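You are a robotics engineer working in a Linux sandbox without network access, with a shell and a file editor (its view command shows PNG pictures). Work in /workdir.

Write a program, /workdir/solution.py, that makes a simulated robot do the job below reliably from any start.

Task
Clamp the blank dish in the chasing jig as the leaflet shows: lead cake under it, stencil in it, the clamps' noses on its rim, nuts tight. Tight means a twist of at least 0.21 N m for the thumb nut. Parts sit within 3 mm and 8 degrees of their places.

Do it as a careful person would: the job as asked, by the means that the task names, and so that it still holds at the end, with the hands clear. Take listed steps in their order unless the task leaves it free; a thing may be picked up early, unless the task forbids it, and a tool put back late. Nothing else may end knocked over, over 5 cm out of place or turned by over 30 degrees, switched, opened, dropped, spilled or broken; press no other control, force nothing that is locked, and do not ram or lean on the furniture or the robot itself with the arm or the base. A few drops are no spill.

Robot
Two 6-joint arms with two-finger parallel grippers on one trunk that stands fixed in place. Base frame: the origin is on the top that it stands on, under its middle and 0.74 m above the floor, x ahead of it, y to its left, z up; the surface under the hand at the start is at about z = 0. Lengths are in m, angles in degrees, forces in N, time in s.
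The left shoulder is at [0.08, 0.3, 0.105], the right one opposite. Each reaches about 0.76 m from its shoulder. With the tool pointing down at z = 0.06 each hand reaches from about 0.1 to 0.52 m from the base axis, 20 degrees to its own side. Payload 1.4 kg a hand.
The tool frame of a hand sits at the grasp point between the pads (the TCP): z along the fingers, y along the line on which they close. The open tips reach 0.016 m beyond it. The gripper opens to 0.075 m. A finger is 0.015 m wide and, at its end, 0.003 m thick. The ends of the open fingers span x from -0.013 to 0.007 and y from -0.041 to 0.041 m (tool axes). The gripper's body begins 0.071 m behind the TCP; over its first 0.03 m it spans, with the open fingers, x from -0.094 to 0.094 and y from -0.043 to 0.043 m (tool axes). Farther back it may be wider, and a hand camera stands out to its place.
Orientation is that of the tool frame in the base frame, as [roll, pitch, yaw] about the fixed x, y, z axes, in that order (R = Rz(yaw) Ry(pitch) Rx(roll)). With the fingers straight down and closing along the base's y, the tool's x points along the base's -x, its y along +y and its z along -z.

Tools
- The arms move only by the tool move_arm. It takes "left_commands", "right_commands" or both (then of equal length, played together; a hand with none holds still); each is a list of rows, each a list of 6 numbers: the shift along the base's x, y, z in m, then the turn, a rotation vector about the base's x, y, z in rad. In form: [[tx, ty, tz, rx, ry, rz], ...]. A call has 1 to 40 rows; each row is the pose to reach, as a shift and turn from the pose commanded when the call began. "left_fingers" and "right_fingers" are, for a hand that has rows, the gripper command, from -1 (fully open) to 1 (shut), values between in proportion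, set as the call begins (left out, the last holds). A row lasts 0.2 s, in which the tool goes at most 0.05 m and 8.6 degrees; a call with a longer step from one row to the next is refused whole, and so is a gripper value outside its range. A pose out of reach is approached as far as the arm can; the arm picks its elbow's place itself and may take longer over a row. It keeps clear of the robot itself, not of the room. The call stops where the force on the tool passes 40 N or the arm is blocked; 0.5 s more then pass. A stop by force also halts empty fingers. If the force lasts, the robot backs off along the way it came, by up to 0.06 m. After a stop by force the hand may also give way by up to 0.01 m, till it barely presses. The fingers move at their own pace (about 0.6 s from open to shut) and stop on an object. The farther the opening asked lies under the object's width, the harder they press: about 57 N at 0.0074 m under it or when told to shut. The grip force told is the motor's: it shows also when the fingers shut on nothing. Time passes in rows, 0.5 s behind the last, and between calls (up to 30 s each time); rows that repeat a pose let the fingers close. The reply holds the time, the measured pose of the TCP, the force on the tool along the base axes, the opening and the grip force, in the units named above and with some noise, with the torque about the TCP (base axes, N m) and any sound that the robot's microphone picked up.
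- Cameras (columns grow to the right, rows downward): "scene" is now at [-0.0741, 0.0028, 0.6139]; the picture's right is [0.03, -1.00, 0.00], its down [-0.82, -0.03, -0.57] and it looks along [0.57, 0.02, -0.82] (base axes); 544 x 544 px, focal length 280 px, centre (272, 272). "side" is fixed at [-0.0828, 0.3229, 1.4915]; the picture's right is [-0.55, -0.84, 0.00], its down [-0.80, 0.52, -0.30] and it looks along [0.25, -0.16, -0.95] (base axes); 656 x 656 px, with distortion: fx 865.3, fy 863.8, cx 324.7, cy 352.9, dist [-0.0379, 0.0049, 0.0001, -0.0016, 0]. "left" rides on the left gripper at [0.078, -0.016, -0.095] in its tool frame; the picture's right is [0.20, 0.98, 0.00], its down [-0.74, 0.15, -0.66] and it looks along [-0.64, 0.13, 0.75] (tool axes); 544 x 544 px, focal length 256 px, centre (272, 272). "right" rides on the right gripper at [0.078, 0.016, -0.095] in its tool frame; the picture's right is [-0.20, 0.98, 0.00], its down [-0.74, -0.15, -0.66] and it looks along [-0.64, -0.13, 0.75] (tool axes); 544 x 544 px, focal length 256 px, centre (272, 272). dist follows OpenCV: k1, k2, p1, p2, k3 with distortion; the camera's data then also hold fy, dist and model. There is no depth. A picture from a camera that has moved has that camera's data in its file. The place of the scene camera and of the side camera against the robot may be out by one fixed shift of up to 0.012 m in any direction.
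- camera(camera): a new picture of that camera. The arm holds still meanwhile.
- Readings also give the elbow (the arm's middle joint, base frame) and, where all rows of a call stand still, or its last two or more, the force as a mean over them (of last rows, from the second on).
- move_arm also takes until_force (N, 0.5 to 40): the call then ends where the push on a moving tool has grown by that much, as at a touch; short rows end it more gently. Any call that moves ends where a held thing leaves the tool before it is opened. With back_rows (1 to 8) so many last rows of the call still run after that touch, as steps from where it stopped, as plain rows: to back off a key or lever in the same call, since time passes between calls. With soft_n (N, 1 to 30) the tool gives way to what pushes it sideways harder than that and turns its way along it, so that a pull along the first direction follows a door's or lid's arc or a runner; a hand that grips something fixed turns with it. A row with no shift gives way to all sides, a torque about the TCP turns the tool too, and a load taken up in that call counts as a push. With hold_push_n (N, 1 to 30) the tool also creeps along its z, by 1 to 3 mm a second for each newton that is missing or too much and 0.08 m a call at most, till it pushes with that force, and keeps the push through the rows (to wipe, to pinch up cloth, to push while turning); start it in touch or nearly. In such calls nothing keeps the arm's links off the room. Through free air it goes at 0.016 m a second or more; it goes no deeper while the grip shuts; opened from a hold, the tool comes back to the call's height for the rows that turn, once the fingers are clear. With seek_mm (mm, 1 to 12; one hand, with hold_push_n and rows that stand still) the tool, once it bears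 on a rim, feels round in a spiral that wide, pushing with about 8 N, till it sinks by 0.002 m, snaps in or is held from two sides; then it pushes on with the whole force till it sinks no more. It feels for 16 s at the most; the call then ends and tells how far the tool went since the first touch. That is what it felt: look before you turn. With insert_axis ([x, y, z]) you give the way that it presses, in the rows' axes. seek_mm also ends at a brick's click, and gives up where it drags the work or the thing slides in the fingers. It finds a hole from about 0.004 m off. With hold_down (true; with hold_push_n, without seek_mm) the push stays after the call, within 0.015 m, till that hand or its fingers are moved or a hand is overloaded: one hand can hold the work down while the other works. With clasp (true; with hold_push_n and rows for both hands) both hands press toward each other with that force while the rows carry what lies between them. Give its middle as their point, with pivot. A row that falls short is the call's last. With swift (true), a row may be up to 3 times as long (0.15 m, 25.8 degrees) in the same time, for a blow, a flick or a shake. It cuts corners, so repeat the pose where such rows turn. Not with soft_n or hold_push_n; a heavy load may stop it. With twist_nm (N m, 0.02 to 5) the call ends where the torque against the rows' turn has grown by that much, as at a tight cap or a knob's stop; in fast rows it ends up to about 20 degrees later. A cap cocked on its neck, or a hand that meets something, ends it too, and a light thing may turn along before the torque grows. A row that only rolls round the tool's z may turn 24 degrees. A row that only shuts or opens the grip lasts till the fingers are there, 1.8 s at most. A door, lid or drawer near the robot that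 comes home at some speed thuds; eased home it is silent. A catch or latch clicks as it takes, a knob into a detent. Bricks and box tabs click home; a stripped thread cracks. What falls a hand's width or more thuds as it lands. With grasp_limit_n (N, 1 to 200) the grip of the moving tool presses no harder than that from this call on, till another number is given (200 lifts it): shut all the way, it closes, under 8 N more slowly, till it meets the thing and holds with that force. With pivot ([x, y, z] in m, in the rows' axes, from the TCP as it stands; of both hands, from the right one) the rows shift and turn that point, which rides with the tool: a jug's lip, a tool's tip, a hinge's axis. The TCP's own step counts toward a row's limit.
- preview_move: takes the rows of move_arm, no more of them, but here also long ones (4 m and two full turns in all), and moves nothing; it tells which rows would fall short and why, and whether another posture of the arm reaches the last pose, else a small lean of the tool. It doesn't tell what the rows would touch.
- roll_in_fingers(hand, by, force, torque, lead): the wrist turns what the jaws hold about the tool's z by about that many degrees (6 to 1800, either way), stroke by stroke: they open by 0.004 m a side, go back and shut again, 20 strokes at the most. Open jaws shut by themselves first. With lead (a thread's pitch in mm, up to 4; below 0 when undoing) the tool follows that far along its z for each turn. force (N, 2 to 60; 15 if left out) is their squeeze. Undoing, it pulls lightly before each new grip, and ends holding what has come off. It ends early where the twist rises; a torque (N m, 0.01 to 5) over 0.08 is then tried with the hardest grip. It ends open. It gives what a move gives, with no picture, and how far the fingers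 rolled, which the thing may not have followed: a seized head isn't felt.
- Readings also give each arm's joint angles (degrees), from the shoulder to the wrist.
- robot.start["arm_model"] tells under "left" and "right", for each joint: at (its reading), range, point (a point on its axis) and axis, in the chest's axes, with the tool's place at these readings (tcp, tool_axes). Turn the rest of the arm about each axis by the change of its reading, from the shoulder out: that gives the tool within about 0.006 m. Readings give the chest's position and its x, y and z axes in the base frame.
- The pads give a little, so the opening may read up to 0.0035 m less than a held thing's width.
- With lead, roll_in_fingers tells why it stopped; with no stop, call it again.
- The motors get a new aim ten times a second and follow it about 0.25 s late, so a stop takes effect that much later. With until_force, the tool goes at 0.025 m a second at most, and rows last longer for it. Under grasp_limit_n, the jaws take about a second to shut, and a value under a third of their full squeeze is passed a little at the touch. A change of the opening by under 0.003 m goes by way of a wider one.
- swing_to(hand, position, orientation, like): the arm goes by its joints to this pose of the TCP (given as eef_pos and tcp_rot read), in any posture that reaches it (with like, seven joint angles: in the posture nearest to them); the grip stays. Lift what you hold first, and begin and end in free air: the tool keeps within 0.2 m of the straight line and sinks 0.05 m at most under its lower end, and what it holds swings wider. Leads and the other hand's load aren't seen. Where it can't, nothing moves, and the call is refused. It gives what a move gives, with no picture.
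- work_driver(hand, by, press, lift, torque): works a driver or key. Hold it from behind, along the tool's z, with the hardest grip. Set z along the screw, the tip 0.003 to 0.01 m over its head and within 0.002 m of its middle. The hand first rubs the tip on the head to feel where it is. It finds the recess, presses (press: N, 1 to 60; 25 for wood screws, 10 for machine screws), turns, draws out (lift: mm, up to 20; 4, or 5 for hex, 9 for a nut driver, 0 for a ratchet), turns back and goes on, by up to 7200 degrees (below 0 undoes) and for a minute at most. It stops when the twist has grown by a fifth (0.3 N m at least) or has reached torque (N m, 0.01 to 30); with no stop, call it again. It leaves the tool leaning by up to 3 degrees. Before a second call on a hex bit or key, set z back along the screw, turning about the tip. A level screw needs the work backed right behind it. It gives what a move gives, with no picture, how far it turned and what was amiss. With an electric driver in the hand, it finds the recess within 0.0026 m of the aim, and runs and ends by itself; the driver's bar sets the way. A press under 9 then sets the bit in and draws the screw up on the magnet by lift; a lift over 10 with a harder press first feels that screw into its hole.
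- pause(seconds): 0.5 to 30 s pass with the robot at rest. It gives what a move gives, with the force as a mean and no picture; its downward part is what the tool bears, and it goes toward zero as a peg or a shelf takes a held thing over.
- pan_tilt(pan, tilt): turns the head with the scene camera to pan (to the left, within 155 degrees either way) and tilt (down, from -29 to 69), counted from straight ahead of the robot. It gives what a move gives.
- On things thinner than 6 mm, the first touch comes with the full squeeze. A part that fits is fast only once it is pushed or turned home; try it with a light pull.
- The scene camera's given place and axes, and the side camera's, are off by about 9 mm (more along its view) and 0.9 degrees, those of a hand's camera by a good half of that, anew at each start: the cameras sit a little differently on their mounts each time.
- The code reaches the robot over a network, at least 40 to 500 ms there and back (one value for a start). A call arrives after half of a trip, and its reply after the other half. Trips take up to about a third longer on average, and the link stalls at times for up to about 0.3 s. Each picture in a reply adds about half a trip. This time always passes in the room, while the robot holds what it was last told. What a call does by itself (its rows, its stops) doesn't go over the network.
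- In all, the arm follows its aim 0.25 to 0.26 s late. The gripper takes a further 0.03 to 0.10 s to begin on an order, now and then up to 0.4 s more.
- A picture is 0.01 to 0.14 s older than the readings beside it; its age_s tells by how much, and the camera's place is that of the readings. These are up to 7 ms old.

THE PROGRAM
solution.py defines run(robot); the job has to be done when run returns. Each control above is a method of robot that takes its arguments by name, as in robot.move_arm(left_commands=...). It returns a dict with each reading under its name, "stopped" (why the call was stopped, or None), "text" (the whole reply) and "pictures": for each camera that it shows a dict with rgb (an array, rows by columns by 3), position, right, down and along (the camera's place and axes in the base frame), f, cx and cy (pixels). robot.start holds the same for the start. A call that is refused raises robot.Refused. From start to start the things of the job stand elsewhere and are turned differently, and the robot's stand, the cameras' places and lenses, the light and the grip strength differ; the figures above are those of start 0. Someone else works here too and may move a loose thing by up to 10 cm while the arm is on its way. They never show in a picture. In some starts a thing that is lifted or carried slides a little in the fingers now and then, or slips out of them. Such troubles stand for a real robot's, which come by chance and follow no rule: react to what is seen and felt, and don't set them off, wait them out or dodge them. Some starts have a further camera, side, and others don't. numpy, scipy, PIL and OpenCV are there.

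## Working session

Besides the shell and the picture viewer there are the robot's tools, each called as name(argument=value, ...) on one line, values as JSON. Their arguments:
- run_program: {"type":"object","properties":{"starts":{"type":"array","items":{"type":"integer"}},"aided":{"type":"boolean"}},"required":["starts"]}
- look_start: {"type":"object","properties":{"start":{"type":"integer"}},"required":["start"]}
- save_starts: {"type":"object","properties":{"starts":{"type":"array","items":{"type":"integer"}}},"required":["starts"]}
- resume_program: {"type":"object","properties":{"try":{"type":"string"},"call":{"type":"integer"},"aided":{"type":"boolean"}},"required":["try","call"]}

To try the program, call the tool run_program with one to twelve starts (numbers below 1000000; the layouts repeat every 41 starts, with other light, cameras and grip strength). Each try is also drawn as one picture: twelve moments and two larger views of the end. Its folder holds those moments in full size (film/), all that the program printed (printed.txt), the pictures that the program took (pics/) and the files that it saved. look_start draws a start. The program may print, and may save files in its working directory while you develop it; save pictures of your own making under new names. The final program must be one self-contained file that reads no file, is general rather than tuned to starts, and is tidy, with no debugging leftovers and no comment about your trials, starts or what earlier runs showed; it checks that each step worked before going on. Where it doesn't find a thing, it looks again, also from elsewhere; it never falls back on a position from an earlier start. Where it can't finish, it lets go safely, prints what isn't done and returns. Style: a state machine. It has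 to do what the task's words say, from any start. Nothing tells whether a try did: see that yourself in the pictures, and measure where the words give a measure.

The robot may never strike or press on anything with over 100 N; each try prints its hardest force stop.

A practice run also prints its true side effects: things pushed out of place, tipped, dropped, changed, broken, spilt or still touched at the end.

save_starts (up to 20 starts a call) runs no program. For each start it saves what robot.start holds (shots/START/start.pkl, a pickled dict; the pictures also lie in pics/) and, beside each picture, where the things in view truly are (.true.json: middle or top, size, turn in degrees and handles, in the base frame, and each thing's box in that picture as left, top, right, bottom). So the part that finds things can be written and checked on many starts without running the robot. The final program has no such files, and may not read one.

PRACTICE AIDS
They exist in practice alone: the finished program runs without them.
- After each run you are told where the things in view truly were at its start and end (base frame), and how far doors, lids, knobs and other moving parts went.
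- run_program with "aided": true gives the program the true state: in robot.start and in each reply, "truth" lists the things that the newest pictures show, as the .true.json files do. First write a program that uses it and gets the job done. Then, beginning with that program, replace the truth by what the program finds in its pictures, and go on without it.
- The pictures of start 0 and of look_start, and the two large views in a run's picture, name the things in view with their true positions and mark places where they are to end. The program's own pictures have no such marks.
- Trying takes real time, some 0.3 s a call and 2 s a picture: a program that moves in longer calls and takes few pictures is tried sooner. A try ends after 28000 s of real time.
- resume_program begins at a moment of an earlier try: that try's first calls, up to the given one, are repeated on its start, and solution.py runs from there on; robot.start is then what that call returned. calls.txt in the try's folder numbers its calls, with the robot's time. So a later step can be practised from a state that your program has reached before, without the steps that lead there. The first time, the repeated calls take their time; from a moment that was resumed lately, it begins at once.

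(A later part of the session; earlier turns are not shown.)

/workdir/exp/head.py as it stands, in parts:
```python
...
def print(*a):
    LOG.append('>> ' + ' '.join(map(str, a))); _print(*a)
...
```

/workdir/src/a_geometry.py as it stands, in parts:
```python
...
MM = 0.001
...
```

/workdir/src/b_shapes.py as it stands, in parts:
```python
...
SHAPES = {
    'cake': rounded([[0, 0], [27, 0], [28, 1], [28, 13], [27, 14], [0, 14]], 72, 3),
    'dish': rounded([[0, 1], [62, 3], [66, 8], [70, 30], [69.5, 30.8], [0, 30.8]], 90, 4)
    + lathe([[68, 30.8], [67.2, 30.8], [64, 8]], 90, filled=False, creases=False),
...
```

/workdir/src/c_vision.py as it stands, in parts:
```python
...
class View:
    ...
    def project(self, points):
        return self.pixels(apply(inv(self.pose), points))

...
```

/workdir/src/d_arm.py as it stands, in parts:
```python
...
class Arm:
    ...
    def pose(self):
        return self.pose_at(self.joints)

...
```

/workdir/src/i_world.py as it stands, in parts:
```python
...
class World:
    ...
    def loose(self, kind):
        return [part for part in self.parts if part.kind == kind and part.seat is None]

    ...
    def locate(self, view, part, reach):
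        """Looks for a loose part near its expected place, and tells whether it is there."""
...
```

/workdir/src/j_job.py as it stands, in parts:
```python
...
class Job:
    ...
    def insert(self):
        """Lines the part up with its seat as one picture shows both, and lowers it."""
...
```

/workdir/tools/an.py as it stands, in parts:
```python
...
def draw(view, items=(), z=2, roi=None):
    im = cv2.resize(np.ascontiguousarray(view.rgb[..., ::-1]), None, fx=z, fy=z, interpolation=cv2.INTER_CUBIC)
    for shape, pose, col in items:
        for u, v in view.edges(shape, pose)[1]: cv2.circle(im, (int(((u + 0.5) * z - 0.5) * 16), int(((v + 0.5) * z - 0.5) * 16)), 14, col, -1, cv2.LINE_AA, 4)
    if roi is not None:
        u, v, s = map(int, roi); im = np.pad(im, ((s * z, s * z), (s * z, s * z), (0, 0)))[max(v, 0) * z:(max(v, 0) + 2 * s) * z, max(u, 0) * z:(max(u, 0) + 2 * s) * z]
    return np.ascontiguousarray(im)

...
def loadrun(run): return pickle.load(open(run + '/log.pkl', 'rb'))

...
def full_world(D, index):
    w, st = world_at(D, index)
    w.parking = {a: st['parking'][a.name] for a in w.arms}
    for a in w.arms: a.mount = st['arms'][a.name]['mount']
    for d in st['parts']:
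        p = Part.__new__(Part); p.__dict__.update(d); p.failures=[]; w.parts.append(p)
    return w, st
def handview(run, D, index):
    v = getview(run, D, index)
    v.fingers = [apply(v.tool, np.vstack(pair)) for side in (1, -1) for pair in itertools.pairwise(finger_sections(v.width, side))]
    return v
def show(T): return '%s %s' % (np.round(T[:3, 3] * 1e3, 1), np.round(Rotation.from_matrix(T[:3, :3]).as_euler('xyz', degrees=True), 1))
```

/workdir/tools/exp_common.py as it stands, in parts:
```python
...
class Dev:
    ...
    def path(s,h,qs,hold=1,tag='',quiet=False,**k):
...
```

View /workdir/v/m.png

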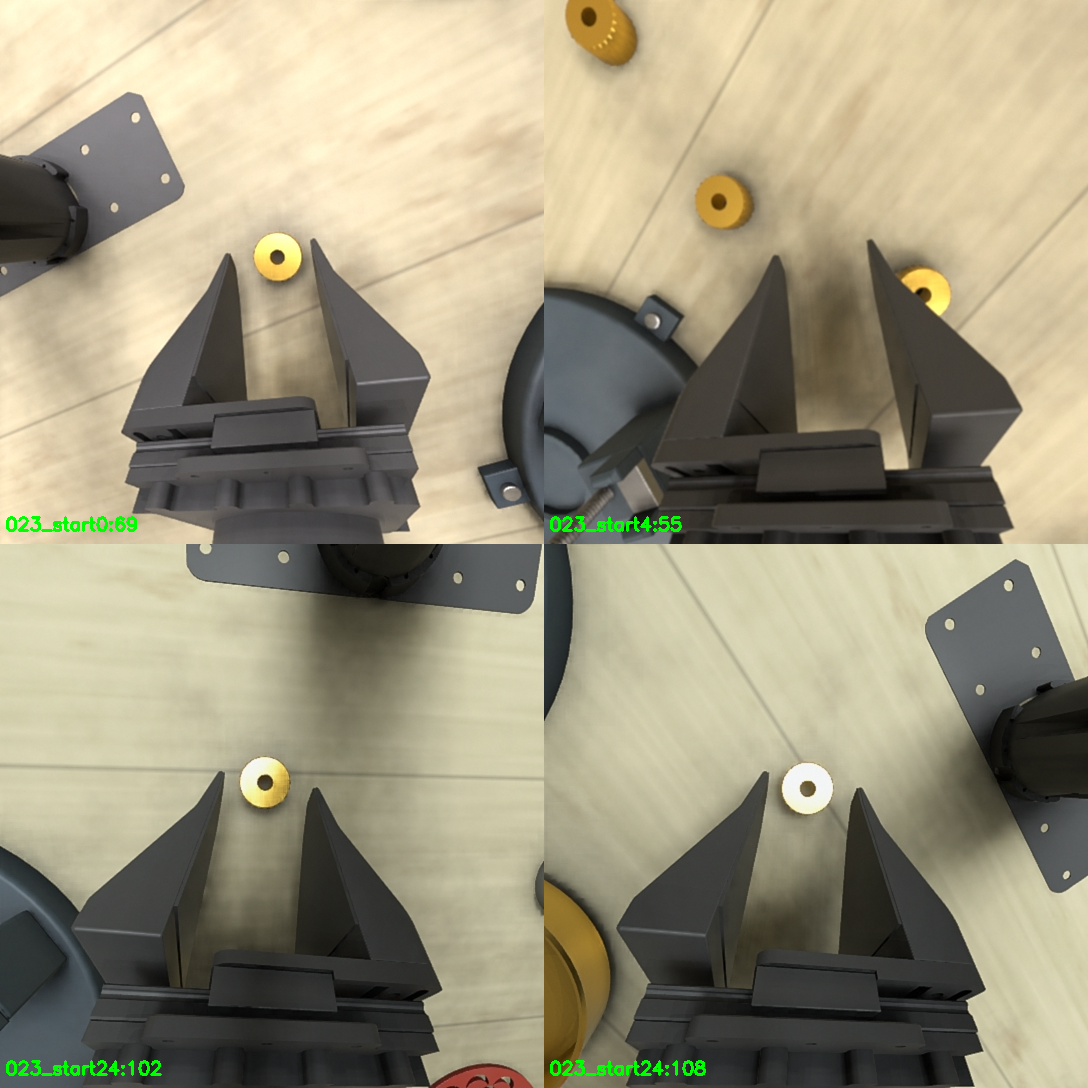

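```bash
cd /workdir && export OMP_NUM_THREADS=1 OPENBLAS_NUM_THREADS=1 && cat src/c_vision.py && python3 - <<'E'
import sys; sys.path.insert(0,'tools')
from an import *
for s,i in ((0,69),(24,102),(24,108)):
    run=f'runs/023_start{s}'; D=loadrun(run)
    w,st=full_world(D,i); v=handview(run,D,i)
    t=min((t for t in v.truth if t['name']=='thumb nut'),key=lambda t:np.linalg.norm(t['centre']-v.tool[:3,3]))
    p=min(w.loose('nut'),key=lambda p:np.linalg.norm(p.pose[:3,3]-t['centre']))
    w.upset={'nut'}
    print(t['centre'],show(p.pose))
    r=w.locate(v,p,8*MM); print(r,p.tipped,[(round(f.quality,2),f.count,round(f.share,2),show(f.pose)) for f in w.last])
E
```

```text
# ---------------------------------------------------------------- pictures

Fit = namedtuple('Fit', 'pose quality count share weight')
NO_FIT = Fit(np.eye(4), 0.0, 0, 0.0, np.zeros((6, 6)))
FACINGS = 8


class View:
    """A picture with the pose of its camera, and what is known to stand in front of things."""

    def __init__(self, picture, pose=None):
        self.rgb = np.asarray(picture['rgb'])
        self.image = cv2.GaussianBlur(self.rgb.astype(np.float32), (0, 0), 0.6)
        self.focal = picture['f']
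        self.centre = np.array([picture['cx'], picture['cy']]) - 0.5
        self.pose = camera_pose(picture) if pose is None else pose
        self.blocked = np.zeros(self.rgb.shape[:2], bool)
        self.screens, self.fingers = [], []
        self.responses = {}

    def pixels(self, points):
        """Projects points given in the camera's frame."""
        return points[..., :2] / np.maximum(points[..., 2:], 1e-3) * self.focal + self.centre

    def project(self, points):
        return self.pixels(apply(inv(self.pose), points))

    def clear(self, pixels):
        size = np.array(self.blocked.shape[::-1])
        column, row = np.moveaxis(np.clip(np.round(pixels), 0, size - 1).astype(int), -1, 0)
        return ((pixels > 3) & (pixels < size - 4)).all(-1) & ~self.blocked[row, column]

    def without(self, bodies):
        """This view with the pictures of convex bodies, given by their corners, left out."""
        view, mask = copy.copy(self), self.blocked.astype(np.uint8)
        for corners in bodies + self.fingers:
            points = apply(inv(self.pose), corners)
            if np.any(points[:, 2] > 10 * MM):
                points[:, 2] = np.maximum(points[:, 2], 10 * MM)
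                outline = cv2.convexHull(np.clip(self.pixels(points), -9000, 9000).astype(np.int32))
                cv2.fillConvexPoly(mask, outline, 1)
                cv2.polylines(mask, [outline], True, 1, 3)
        view.blocked, view.responses = mask > 0, {}
        return view

    def distance(self, pose):
        return np.linalg.norm(self.pose[:3, 3] - pose[:3, 3])

    def span(self, pose, reach):
        return int(reach * self.focal / self.distance(pose)) + 3

    def edges(self, shape, pose):
        """The edge samples that should show: their points, pixels and normals in the picture."""
        local = inv(self.pose) @ pose
        rows = shape.seen_from(inv(local)[:3, 3])
        rows = rows[self.clear(self.pixels(apply(local, rows[:, :3])))]
        rows = rows[~hidden(apply(pose, rows[:, :3]), self.pose[:3, 3], self.screens, 1.0 * MM)]
        pixels = self.pixels(apply(local, rows[:, :3]))
        along = unit(self.pixels(apply(local, rows[:, :3] + 1e-4 * rows[:, 3:6])) - pixels)
        return rows[:, :3], pixels, along[:, ::-1] * [1, -1]

    def sample(self, pixels, image=None):
        pixels = pixels.astype(np.float32)
        return cv2.remap(self.image if image is None else image, pixels[..., 0], pixels[..., 1],
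                         cv2.INTER_CUBIC, borderMode=cv2.BORDER_REPLICATE)

    def nearest_edges(self, pixels, normals, reach):
        """Distance along each normal to the likeliest edge, and that edge's contrast."""
        steps = np.arange(-reach - 1, reach + 1.01, 0.5)
        lines = pixels[:, None] + steps[None, :, None] * normals[:, None]
        along = (normals[:, ::-1] * [1, -1])[:, None]
        profile = sum(self.sample(lines + offset * along) for offset in (-1.5, 0, 1.5)) / 3
        slope, steps = np.linalg.norm(profile[:, 2:] - profile[:, :-2], axis=2), steps[1:-1]
        inner = slope[:, 1:-1]
        score = ((inner >= slope[:, :-2]) & (inner > slope[:, 2:])) * np.sqrt(inner)
        score *= np.exp(-0.5 * (steps[1:-1] / (0.8 * reach)) ** 2)
        best, found = score.argmax(1) + 1, score.max(1) > 0
        before, peak, after = (slope[np.arange(len(pixels)), best + k] for k in (-1, 0, 1))
        distance = steps[best] + 0.25 * (before - after) / np.minimum(before - 2 * peak + after, -1e-6)
        return distance * found, peak * found

    def fit(self, shape, pose, spread, reaches=(6, 4, 3, 2, 2), prior=None):
        """Moves a shape until its edges lie on those of the picture.

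        spread says how far it may be from the prior pose, along and about its own axes.
        """
        prior, stiffness = pose if prior is None else prior, np.diag(1 / np.array(spread) ** 2)
        for reach in reaches:
            points, pixels, normals = self.edges(shape, pose)
            if len(points) < 10:
                return NO_FIT._replace(pose=pose)
            distance, contrast = self.nearest_edges(pixels, normals, reach)
            goal, trust = (pixels * normals).sum(1) + distance, np.clip(contrast / 16, 0, 1)
            for _ in range(4):
                local = inv(self.pose) @ pose
                seen = apply(local, points)
                error = goal - (self.pixels(seen) * normals).sum(1)
                rate = np.c_[normals, -(normals * seen[:, :2]).sum(1) / seen[:, 2]]
                rate = rate * self.focal / seen[:, 2:] @ local[:3, :3]
                rate = np.c_[rate, np.cross(points, rate)]
                say = trust / (1 + (error / (0.25 * reach)) ** 2)
                weight = rate.T @ (rate * say[:, None])
                pull = rate.T @ (say * error) - stiffness @ untwist(inv(prior) @ pose)
                pose = pose @ twist(np.linalg.solve(weight + stiffness, pull))
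        share = len(points) / max(len(shape.seen_from((inv(pose) @ self.pose)[:3, 3])), 1)
        close = np.abs(error) < max(0.8, 0.45 * MM * self.focal / self.distance(pose))
        return Fit(pose, float((trust * close).mean()), len(points), share, weight)

    def response(self, slack):
        """For each facing, how much an edge of that facing lies within slack of each pixel."""
        if slack not in self.responses:
            maps = edge_maps(self.image) * ~self.blocked
            disc = cv2.getStructuringElement(cv2.MORPH_ELLIPSE, (2 * slack + 1,) * 2)
            self.responses[slack] = np.array([cv2.blur(cv2.dilate(m, disc), (3, 3)) for m in maps])
        return self.responses[slack]

    def search(self, shape, poses, span, spread, slack=1, keep=4):
        """Slides the shape up to span pixels around each of the poses and fits the best matches."""
        maps = np.pad(self.response(slack), ((0, 0), (span, span), (span, span)))
        stride, found = max(slack, 1), []
        for pose in poses:
            points, pixels, normals = self.edges(shape, pose)
            if len(points) < 10:
                continue
            thin = slice(None, None, len(points) // 200 + 1)
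            score = np.mean([maps[k, v:v + 2 * span + 1:stride, u:u + 2 * span + 1:stride] for (u, v), k
                             in zip(np.round(pixels[thin]).astype(int), facing_of(normals[thin]))], axis=0)
            for row, column in zip(*np.nonzero(score == ndimage.maximum_filter(score, 7))):
                found.append((score[row, column], pose, points.mean(0), np.array([column, row]) * stride - span))
        fits = []
        for _, pose, middle, slide in sorted(found, key=lambda f: -f[0])[:keep]:
            start = self.slid(pose, middle, slide, spread)
            fits.append(self.fit(shape, start, spread, (3 * slack + 2, 2 * slack + 2, 3, 2, 2), prior=pose))
        return best_of(fits + [NO_FIT._replace(pose=poses[0])])

    def hunt(self, shape, pose, span, spread, enough):
        """Searches from random poses within the spread, and again around the best match, till it is good."""
        best = self.search(shape, [pose], span, spread, 1 + (span > 20))
        for scale in (0.8, 0.5, 0.8, 0.3):
            if best.quality < enough:
                around = pose if scale > 0.6 else best.pose
                seeds = [around @ twist(x) for x in RANDOM.normal(size=(40, 6)) * spread * scale]
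                best = best_of([best, self.search(shape, seeds, span, spread, 1 + (span * scale > 20), 8)])
        return best

    def slid(self, pose, point, slide, spread):
        """The likeliest pose in which the given point of a body shows so many pixels away."""
        goal, variance = self.project(apply(pose, point)) + slide, np.array(spread) ** 2
        for _ in range(3):
            here = self.project(apply(pose, point))
            rate = np.array([self.project(apply(pose @ twist(step), point)) - here
                             for step in 1e-5 * np.eye(6)]).T / 1e-5
            pose = pose @ twist(variance * (rate.T @ np.linalg.solve(rate * variance @ rate.T + 0.1 * np.eye(2),
                                                                     goal - here)))
        return pose


def best_of(fits):
    return max(fits, key=lambda fit: fit.quality * min(fit.share, 0.5), default=NO_FIT)


def camera_pose(picture):
    axes = np.array([picture['right'], picture['down'], picture['along']], float).T
    return frame(picture['position'], Rotation.from_matrix(axes).as_matrix())


def facing_of(normals):
    return np.round(np.arctan2(normals[:, 1], normals[:, 0]) / np.pi * FACINGS).astype(int) % FACINGS


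def edge_maps(image, contrast=8.0):
    """Edge strength from 0 to 1, for each direction in which an edge may face."""
    dx, dy = (cv2.Sobel(image, cv2.CV_32F, *order) / 8 for order in ((1, 0), (0, 1)))
    xx, yy, xy = (dx * dx).sum(2), (dy * dy).sum(2), (dx * dy).sum(2)
    strength, facing = np.sqrt(xx + yy), 0.5 * np.arctan2(2 * xy, xx - yy)
    strength = strength ** 2 / (strength ** 2 + contrast ** 2)
    return np.array([strength * np.cos(facing - k * np.pi / FACINGS) ** 8 for k in range(FACINGS)], np.float32)


[0.153, -0.165, 0.008] [ 156.6 -160.    -0.4] [  0.    0.  171.8]
True True [(0.36, 76, 1.0, '[ 155.1 -165.4   -1.8] [  0.3   0.1 171.8]'), (0.51, 76, 1.0, '[ 151.  -161.7   -0.1] [-0.1 -0.  54.1]')]
[0.197, 0.241, 0.008] [197.  236.7  -0.2] [  0.    0.  151.3]
True True [(0.37, 68, 1.0, '[198.8 241.6  -1.2] [  0.    0.  151.3]'), (0.45, 45, 0.8, '[202.5 231.8   0.2] [-0.1 -0.  86.2]')]
[0.197, 0.241, 0.008] [202.7 238.6  -0.2] [ 0.  0. 51.]
True True [(0.34, 68, 1.0, '[198.3 241.5  -1.7] [-0.1  0.  51. ]'), (0.45, 65, 1.0, '[200.  236.5  -0.3] [-0.1  0.  11.8]')]
```

```bash
cd /workdir && export OMP_NUM_THREADS=1 OPENBLAS_NUM_THREADS=1 && cat src/b_shapes.py && python3 - <<'E'
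import sys; sys.path.insert(0,'tools')
from an import *
ims=[]
for s,i in ((0,69),(24,102),(24,108)):
    run=f'runs/023_start{s}'; D=loadrun(run)
    w,st=full_world(D,i); v=handview(run,D,i)
    t=min((t for t in v.truth if t['name']=='thumb nut'),key=lambda t:np.linalg.norm(t['centre']-v.tool[:3,3]))
    p=min(w.loose('nut'),key=lambda p:np.linalg.norm(p.pose[:3,3]-t['centre']))
    w.upset={'nut'}
    r=w.locate(v,p,8*MM); f=w.last[0]
    u,vv=v.project(f.pose[:3,3])
    ims.append(draw(v,[(SHAPES['nut'],f.pose,(255,0,0))],z=6,roi=(u,vv,35)))
cv2.imwrite('v/m.png',np.hstack(ims))
E
```

```text
# ---------------------------------------------------------------- shapes

class Shape:
    """Edge samples of a body, and the convex solids that may hide them.

    A row holds a point, the edge's direction, the normals of the two faces that meet
    there, and whether the edge also shows where it is no outline.
    """

    def __init__(self, rows=(), solids=()):
        self.rows = np.reshape(np.asarray(rows, float), (-1, 13))
        self.solids = list(solids)

    def __add__(self, other):
        return Shape(np.vstack([self.rows, other.rows]), self.solids + other.solids)

    def moved(self, pose):
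        axes, rows = pose[:3, :3], self.rows.copy()
        rows[:, :12] = (rows[:, :12].reshape(-1, 3) @ axes.T).reshape(-1, 12)
        rows[:, :3] += pose[:3, 3]
        normals = [s[:, :3] @ axes.T for s in self.solids]
        return Shape(rows, [np.c_[n, s[:, 3] - n @ pose[:3, 3]] for n, s in zip(normals, self.solids)])

    def seen_from(self, eye):
        rows = self.rows
        sight = eye - rows[:, :3]
        first, second = (rows[:, 6:9] * sight).sum(1) > 0, (rows[:, 9:12] * sight).sum(1) > 0
        rows = rows[(first != second) | (first & second & (rows[:, 12] > 0))]
        return rows[~hidden(rows[:, :3], eye, self.solids)]


def hidden(points, eye, solids, swell=-0.2 * MM):
    """Tells for each point whether one of the solids lies between it and the eye."""
    out = np.zeros(len(points), bool)
    length = np.linalg.norm(eye - points, axis=1)
    rays = (eye - points) / length[:, None]
    for faces in solids:
        height, rate = points @ faces[:, :3].T + faces[:, 3] - swell, rays @ faces[:, :3].T
        reach = -height / np.where(np.abs(rate) < 1e-9, 1e-9, rate)
        enter = np.where(rate < 0, reach, -np.inf).max(1)
        leave = np.where(rate >= 0, reach, np.inf).min(1)
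        out |= (leave > np.maximum(enter, 0) + 0.25 * MM) & (enter < length)
    return out


def solid(points):
    return np.unique(np.round(ConvexHull(points).equations, 7), axis=0)


def edge(a, b, first, second, count, crease=True):
    a, b = np.asarray(a, float), np.asarray(b, float)
    shares = 0.1 + 0.8 * (np.arange(count) + 0.5) / max(count, 1)
    return [np.r_[a + (b - a) * t, unit(b - a), first, second, crease] for t in shares]


def prism(outline, foot, top, counts, upright, foot_edges=True, bevel=0.1):
    """An upright prism over an anticlockwise outline, bevelled at its top; sizes in mm."""
    corners, foot, top, bevel = np.c_[outline, np.zeros(len(outline))] * MM, foot * MM, top * MM, bevel * MM
    sides = list(zip(corners, np.roll(corners, -1, 0)))
    normals = [unit(np.cross(b - a, UP)) for a, b in sides]
    rows, points = [], []
    for i, ((a, b), normal) in enumerate(zip(sides, normals)):
        inner, outer = top * UP - bevel * normal, (top - bevel) * UP
        rows += edge(a + inner, b + inner, UP, unit(UP + normal), counts[i], False)
        rows += edge(a + outer, b + outer, unit(UP + normal), normal, counts[i])
        rows += edge(a + foot * UP, b + foot * UP, -UP, normal, counts[i] * foot_edges)
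        rows += edge(a + foot * UP, a + top * UP, normals[i - 1], normal, upright)
        inset = bevel * (normal + normals[i - 1]) / (1 + normal @ normals[i - 1])
        points += [a + foot * UP, a + outer, a - inset + top * UP]
    return Shape(rows, [solid(points)])


def box(x0, x1, y0, y1, *rest):
    return prism([[x0, y0], [x1, y0], [x1, y1], [x0, y1]], *rest)


def lathe(profile, count, upright=0, filled=True, creases=True):
    """A body of revolution with a profile of (radius, height) points; sizes in mm."""
    def at(v, a):
        return np.array([v[0] * np.cos(a), v[0] * np.sin(a), v[1]])

    profile = np.array(profile) * MM
    steps = np.diff(profile, axis=0)
    normals = unit(np.c_[steps[:, 1], -steps[:, 0]])
    rows = [np.r_[at(profile[i], a), -np.sin(a), np.cos(a), 0, at(normals[i - 1], a), at(normals[i], a), creases]
            for i in range(1, len(profile) - 1) for a in np.arange(count) * 2 * np.pi / count]
    for i, normal in enumerate(normals):
        if normal[0] > 0.9 and steps[i, 1] > 4 * MM:
            for a in np.arange(0, 360, 10) * DEG:
                rows += edge(at(profile[i], a), at(profile[i + 1], a),
                             at(normal, a - 5 * DEG), at(normal, a + 5 * DEG), upright, False)
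    corners = [at(v, a) for v in profile for a in np.arange(0, 360, 18) * DEG]
    return Shape(rows, [solid(corners)] if filled else [])


def loft(near, far, count, cap=0):
    """The solid between two quadrilaterals, of which only the outline shows."""
    middle = np.vstack([near, far]).mean(0)
    normals, rows = [], []
    for i, j in zip(range(4), (1, 2, 3, 0)):
        normal = unit(np.cross(far[j] - near[i], far[i] - near[j]))
        normals.append(normal * np.sign(normal @ (near[i] + near[j] + far[i] + far[j] - 4 * middle)))
    for i, j in zip(range(4), (1, 2, 3, 0)):
        rows += edge(near[i], far[i], normals[i - 1], normals[i], count, False)
        rows += edge(near[i], near[j], UP, normals[i], cap, False)
    return Shape(rows, [solid(np.vstack([near, far]))])


# Cross-sections of a finger in mm: tool z, its two x and its two distances from the jaw.
FINGER = np.array([[14.33, 5.99, -6.15, 0.0, 2.81], [-12.3, 6.01, -29.03, 0.72, 7.53],
                   [-52.0, 6.27, -65.02, 3.56, 23.91]])
TIP = FINGER[0][0] * MM


def finger_sections(width, side):
    return [np.array([[x * MM, side * (width / 2 + y * MM), z * MM]
                      for x, y in ((front, inner), (front, outer), (back, outer), (back, inner))])
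            for z, front, back, inner, outer in FINGER]


def fingers_shape(width):
    shape = Shape()
    for side in (1, -1):
        tip, knee, root = finger_sections(width, side)
        shape += loft(tip, knee, 16, 4) + loft(knee, root, 16)
    return shape


PLATE_RADIUS, PLATE_TOP = 122 * MM, 13.9 * MM
STUD_CIRCLE, STUD_TOP, PAD_TOP = 88.2 * MM, 86 * MM, 55.9 * MM


def jig_shape():
    """The jig, with its x axis through the block that faces the leaflet."""
    shape = lathe([[0, 0], [122, 0], [122, 13.9], [0, 13.9]], 120)
    shape += lathe([[33.5, 13.9], [33.5, 19.3], [29.8, 19.3], [29.8, 13.9]], 40, filled=False)
    post = box(78.9, 116, -16.4, 16.4, 13.9, 50.6, [8] * 4, 8, False)
    post += box(102.4, 116, -10.7, 10.7, 50.6, 55.9, [5] * 4, 0, False)
    for y in (10.7, -16.9):
        post += box(102.4, 116.2, y, y + 6.2, 50.6, 62.9, [4, 1, 4, 1], 3, False)
    post += lathe([[2.9, 50.6], [2.9, 85], [1.9, 86], [0, 86]], 14, 10, creases=False).moved(flat(STUD_CIRCLE, 0))
    lug = box(117, 140.2, -11.8, 11.8, 0, 6.2, [4, 5, 4, 0], 0)
    for piece, turns in ((post, (0, 120, 240)), (lug, (90, 270))):
        for turn in turns:
            shape += piece.moved(flat(0, 0, turn * DEG))
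    return shape


def leaflet_shape():
    """The outline of the leaflet's board, which leans back along x."""
    corners = np.array([[-96.5, 210, 0], [-96.5, -210, 0], [50, -210, 265], [50, 210, 265]]) * MM
    face = unit(np.cross(corners[1] - corners[0], corners[2] - corners[1]))
    return Shape([row for a, b in zip(corners, np.roll(corners, -1, 0)) for row in edge(a, b, face, -face, 30)])


def bore(radius, top, count=20):
    return lathe([[radius + 1, top], [radius, top], [radius, top - 2]], count, filled=False)


def rounded(profile, count, upright):
    return lathe(profile, count, upright, creases=False)


def on_side(shape, radius, height, width):
    """A bored part as it lies when tipped, with its bore along y; sizes in mm."""
    shape = shape + bore(radius, height).moved(frame(height * MM * UP, rx(np.pi)))
    return shape.moved(frame(np.array([0, height, width]) * MM / 2, rx(np.pi / 2)))


def wall(section, pieces=18):
    """The convex pieces of a ring with the given cross-section in mm."""
    step = 2 * np.pi / pieces
    points = np.array([(radius, 0, height) for radius, height in section]) * MM
    return [solid(np.vstack([points @ rz(k * step), points @ rz((k + 1) * step)])) for k in range(pieces)]


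JIG, LEAFLET = jig_shape(), leaflet_shape()
SHAPES = {
    'cake': rounded([[0, 0], [27, 0], [28, 1], [28, 13], [27, 14], [0, 14]], 72, 3),
    'dish': rounded([[0, 1], [62, 3], [66, 8], [70, 30], [69.5, 30.8], [0, 30.8]], 90, 4)
    + lathe([[68, 30.8], [67.2, 30.8], [64, 8]], 90, filled=False, creases=False),
    'stencil': rounded([[0, 0.6], [60.6, 0.6], [60.6, 2.8], [0, 2.8]], 90, 0)
    + rounded([[0, 2.8], [8.3, 2.8], [9.6, 27], [10.6, 29.5], [10.6, 35], [9.8, 36], [0, 36]], 24, 6),
    'clamp': prism([[24.5, -4.1], [24.5, 4.1], [12.3, 10], [-26.15, 10], [-26.15, -10], [12.3, -10]],
                   -0.25, 12.3, [4, 6, 14, 8, 14, 6], 3, bevel=0.8) + bore(5.2, 12.3),
    'nut': rounded([[0, 0], [12.4, 0], [13.9, 1.5], [13.9, 14], [12.65, 15.25], [0, 15.25]], 48, 4) + bore(4.1, 15.25),
}
TIPPED = {'clamp': on_side(SHAPES['clamp'], 5.2, 12.3, 20), 'nut': on_side(SHAPES['nut'], 4.1, 15.25, 27.6)}
# What of each part hides other things: the dish is hollow.
SCREENS = {**SHAPES, 'dish': Shape(solids=rounded([[0, 1], [62, 3], [64, 6.5], [0, 6.5]], 0, 0).solids
                                   + wall([(63, 3), (66.5, 8), (70.5, 30.8), (67.7, 30.8), (64.5, 8)]))}
```

View /workdir/v/m.png

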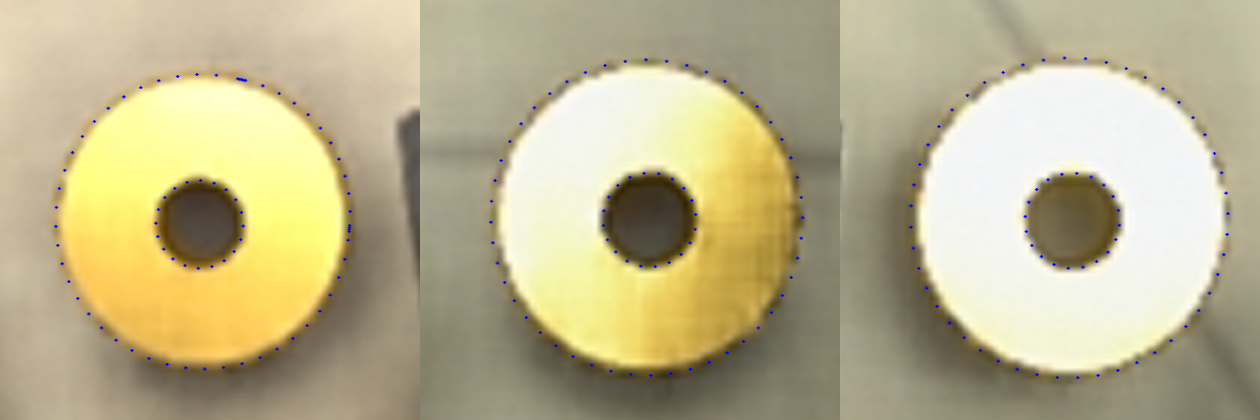

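```bash
cd /workdir && cat src/f_space.py; cat tools/ed.py; cat tools/t15.py | head -40
```

```text
# ---------------------------------------------------------------- obstacles

Block = namedtuple('Block', 'pose half ring radius')


def slab(pose, xs, ys, zs):
    """A box between the given limits in mm."""
    low, high = np.array([xs, ys, zs]).T * MM
    return Block(pose @ frame((low + high) / 2), (high - low) / 2, 0.0, 0.0)


def drum(pose, radius, zs, ring=0):
    """An upright cylinder; with ring, a tube of that radius whose wall is twice radius thick."""
    return slab(pose, (0, 0), (0, 0), zs)._replace(ring=ring * MM, radius=radius * MM)


def outline_of(block):
    corners = np.array(list(itertools.product((-1, 1), repeat=3))) * block.half
    circle = rz(np.arange(0, 360, 30) * DEG)[:, :, 0] * (block.ring + block.radius)
    return apply(block.pose, (corners[:, None] + circle).reshape(-1, 3))


def gaps(blocks, points):
    """The distance from each point to the nearest of the blocks."""
    into = np.array([inv(block.pose)[:3] for block in blocks], np.float32)
    sizes = np.array([[*block.half, block.ring, block.radius] for block in blocks], np.float32)
    local = points.astype(np.float32) @ into[:, :, :3].reshape(-1, 3).T + into[:, :, 3].ravel()
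    beyond = np.abs(local.reshape(*points.shape[:-1], -1, 3)) - sizes[:, :3]
    side = np.sqrt(np.maximum(beyond[..., 0], 0) ** 2 + np.maximum(beyond[..., 1], 0) ** 2)
    side, height = np.abs(side - sizes[:, 3]) - sizes[:, 4], beyond[..., 2]
    return np.where((side > 0) & (height > 0), np.sqrt(side ** 2 + height ** 2), np.maximum(side, height)).min(-1)


def base_blocks(name):
    base = flat(*base_of(name)[:2])
    return [slab(base, (-37, 37), (-101, 101), (0, 20)), drum(base, 42, (0, 70)), drum(base, 56, (70, 145))]


def jig_blocks(jig):
    blocks = [drum(jig, 122, (0, 16)), slab(jig, (-12, 12), (-141, 141), (0, 10))]
    for turn in (0, 120, 240):
        post = jig @ flat(0, 0, turn * DEG)
        blocks += [slab(post, (79, 116), (-17, 17), (0, 51)), slab(post, (102, 116.5), (-17, 17), (51, 63)),
                   drum(post @ flat(STUD_CIRCLE, 0), 3, (51, 86))]
    return blocks


def leaflet_blocks(leaflet):
    board = leaflet @ frame((-96.5 * MM, 0, 0), ry(29 * DEG))
    return [slab(board, (-8, 25), (-222, 222), (0, 312)), slab(leaflet, (-20, 105), (-222, 222), (0, 130))]


def part_blocks(kind, pose):
    return {'cake': [drum(pose, 28, (0, 14))],
            'dish': [drum(pose, 3, (0, 31), ring=67), drum(pose, 64, (0, 8))],
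            'stencil': [drum(pose, 60.5, (0, 2)), drum(pose, 11, (0, 36))],
            'clamp': [slab(pose, (-26, 25), (-10, 10), (0, 12))],
            'nut': [drum(pose, 14, (0, 15))]}[kind]


def arm_blocks(name, q):
    shoulder, elbow, forearm, _, tool = link_frames(name, q)
    return [drum(shoulder, 38, (-30, 220)), drum(elbow @ frame(axes=rx(90 * DEG)), 50, (-48, 48)),
            slab(elbow, (-100, -22), (-45, 45), (-30, 285)), slab(forearm, (-92, 38), (-38, 38), (0, 112)),
            drum(tool @ frame((-44 * MM, 0, 0)), 42, (-180, -100)), slab(tool, (-96, 8), (-62, 62), (-105, -45)),
            slab(tool, (-60, 8), (-52, 52), (-45, 16)), slab(tool, (8, 100), (-34, 34), (-130, -80))]


MAST = [drum(np.eye(4), 60, (0, 34)), drum(np.eye(4), 48, (34, 85)), drum(frame(axes=ry(-5.5 * DEG)), 28, (85, 520))]
HEAD = drum(frame(axes=ry(-5.5 * DEG)), 110, (520, 700))
BASES = base_blocks('left') + base_blocks('right')
SELF_MARGIN = 12 * MM


class Space:
    """Tells how far an arm, and what it carries, stays from the obstacles and from the table."""

    def __init__(self, arm, blocks, opening, carried=()):
        self.arm, self.blocks = arm, blocks
        self.hand = np.vstack([np.reshape(carried, (-1, 4)), hand_balls(arm.name, round(opening / MM))])

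    def clearance(self, joints):
        """The gaps to the nearest obstacle, to the table and to the robot's body, for each row of joints.

        The robot guards its body by its readings, so that gap is reckoned without the errors.
        """
        if not len(joints):
            return np.zeros((3, 0))
        arm, count = self.arm, len(self.hand)
        centres, radii = arm_balls(arm.name, joints, self.hand)
        shoulder = link_frames(arm.name, joints)[0]
        hand = (centres[:, :count] - shoulder[:, None, :3, 3]) @ shoulder[:, :3, :3]
        hand[..., 2] -= np.clip(hand[..., 2], 0, UPPER_ARM)
        body = [(np.linalg.norm(hand, axis=2) - radii[:count]).min(1) - 36 * MM,
                (gaps(BASES, centres) - radii).min(1) - SELF_MARGIN]
        body += [0.6 * (np.abs(joints - q) @ LEVERS - 35 * MM) for q in arm.barred]
        centres = apply(arm.stand(arm.errors), arm_balls(arm.name, joints + arm.offsets(joints, arm.errors), self.hand)[0])
        return np.array([(gaps(self.blocks, centres) - radii).min(1), (centres[..., 2] - radii).min(1), np.min(body, 0)])

    def room(self, joints):
        """The clearance in transit, where the table may bear parts that were not seen."""
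        return (self.clearance(joints) - [[0], [32 * MM], [0]]).min(0)

    def route(self, goal, margin=20 * MM, count=300):
        """A free way from the arm's joints to the goal, straight or over random waypoints."""
        ends = np.array([self.arm.joints, goal])
        end_places, end_room = self.arm.pose_at(ends)[:, :3, 3], self.room(ends)

        def length(a, b):
            return np.linalg.norm((a - b) * LEVERS, axis=-1)

        def passable(a, b):
            steps = np.linspace(a, b, int(np.abs(b - a) @ LEVERS / (15 * MM)) + 2)
            away = np.linalg.norm(self.arm.pose_at(steps)[:, None, :3, 3] - end_places, axis=2)
            return np.all(self.room(steps) >= np.minimum(margin, (end_room - 2 * MM + 0.15 * away).min(1)))

        def way_to(node, tree):
            nearest = sorted(tree[1:], key=lambda way: length(way[-1], node))[:2]
            return next((way + [node] for way in tree[:1] + nearest if passable(way[-1], node)), None)

        if passable(*ends):
            return [goal]
        nodes = ends[0] + np.clip(RANDOM.uniform(-0.3, 1.3, (count, 1)), 0, 1) * (ends[1] - ends[0])
        nodes += RANDOM.uniform([-30, -55, -25, -35, -20, -40], [30, 0, 40, 15, 20, 40], (count, 6)) \
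            * RANDOM.uniform(0.15, 1, (count, 1)) * DEG
        nodes = np.vstack([nodes[usable(nodes)]] + [np.r_[end[0], TUCKED] for end in ends])
        nodes = nodes[self.room(nodes) >= min(margin, end_room.min() + 5 * MM)]
        trees = [[[end]] for end in ends]
        for node in nodes[np.argsort(length(nodes, ends[0]) + length(nodes, ends[1]))]:
            out, back = ways = [way_to(node, tree) for tree in trees]
            if out and back:
                return out[1:] + back[-2::-1]
            for tree, way in zip(trees, ways):
                tree += [way] if way else []
        if margin > 10 * MM:
            return self.route(goal, 10 * MM, 2 * count)
        raise Trouble(f'the {self.arm.name} arm finds no free way')


def sub(f, a, b, n=1):
    f = '/workdir/src/' + f
    s = open(f).read(); assert s.count(a) >= 1, (f, a); open(f, 'w').write(s.replace(a, b) if n == 0 else s.replace(a, b, n))
def span(f, a, b, new):
    f = '/workdir/src/' + f
    s = open(f).read(); i = s.index(a); j = s.index(b, i) if b else len(s); open(f, 'w').write(s[:i] + new + s[j:])
import sys; sys.path.insert(0,'tools')
from an import *
import time
NAMES={'lead cake':'cake','blank dish':'dish','scale stencil':'stencil','strap clamp':'clamp','thumb nut':'nut'}
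L=pickle.load(open('v/layouts.pkl','rb'))
class FA(Arm):
    def __init__(s,name): s.name=name; s.errors=np.zeros(11); s.home=np.array([0.5,25,78,76,0,0])*DEG; s.mount=MOUNTS[name]; s.barred=[]; s.q=np.r_[120*DEG*SIDES[name],AT_EASE]
    joints=property(lambda s:s.q)
def lean_of(g): return round(np.arcsin(np.linalg.norm(g.tool[:2,2]))/DEG*np.sign(-g.tool[2,0]))
def world_of(st):
    arms=[FA(n) for n in SIDES]; w=World(arms); w.jig=L[st]['J']; t=L[st]['leaf']; w.leaflet=flat(*t['centre'][:2],(t['yaw']+90)*DEG) if t['centre'][0] else w.jig@flat(0.3,0)
    w.parts=[Part(NAMES[t['name']],NO_FIT._replace(pose=flat(*t['centre'][:2],(t['yaw']+180)*DEG)),0.3) for t in L[st]['things'] if t['name'] in NAMES]
    return w
if __name__=='__main__':
  for st in map(int,sys.argv[1:]):
    w=world_of(st); out=[]; t0=time.time()
    for i,seat in enumerate(SEATS):
        goal=w.jig@seat.pose; c=w.loose(seat.kind)
        if not c: out.append('?'); w.parts.append(Part(seat.kind,NO_FIT._replace(pose=goal),0)); w.parts[-1].seat=i; continue
        plan,part=min(((plan_move(w,p,goal),p) for p in c),key=lambda x:x[0].cost)
        if plan.cost>35:
            d=plan_drag(w,part); out.append('(DRAG %.0f vs %.0f)'%(d.cost,plan.cost))
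        if plan.arm is None: out.append('NONE-%s%s'%(seat.kind,np.round(part.pose[:2,3],2)))
        else:
            o='%s:%s%d/%.0f'%(seat.kind[:2],plan.arm.name[0],lean_of(plan.grip),plan.cost)
            if plan.spot is not None:
                part.pose=plan.spot; part.relays+=1; p2=plan_move(w,part,goal); o+='>%s%d%s'%(p2.arm.name[0],lean_of(p2.grip),'' if p2.spot is None else '!!')
            out.append(o)
        part.pose=goal; part.seat=i
        if seat.kind=='nut':
            try: s=plan_stroke(w,part,goal[:3,3]-UP*MM); out.append('[%s%d %d]'%(s.arm.name[0],lean_of(s.grip),7.5*len(s.turns)-7.5))
            except Trouble: out.append('NOSTROKE')
    print(st,*out,'%.0fs'%(time.time()-t0),flush=True)
```

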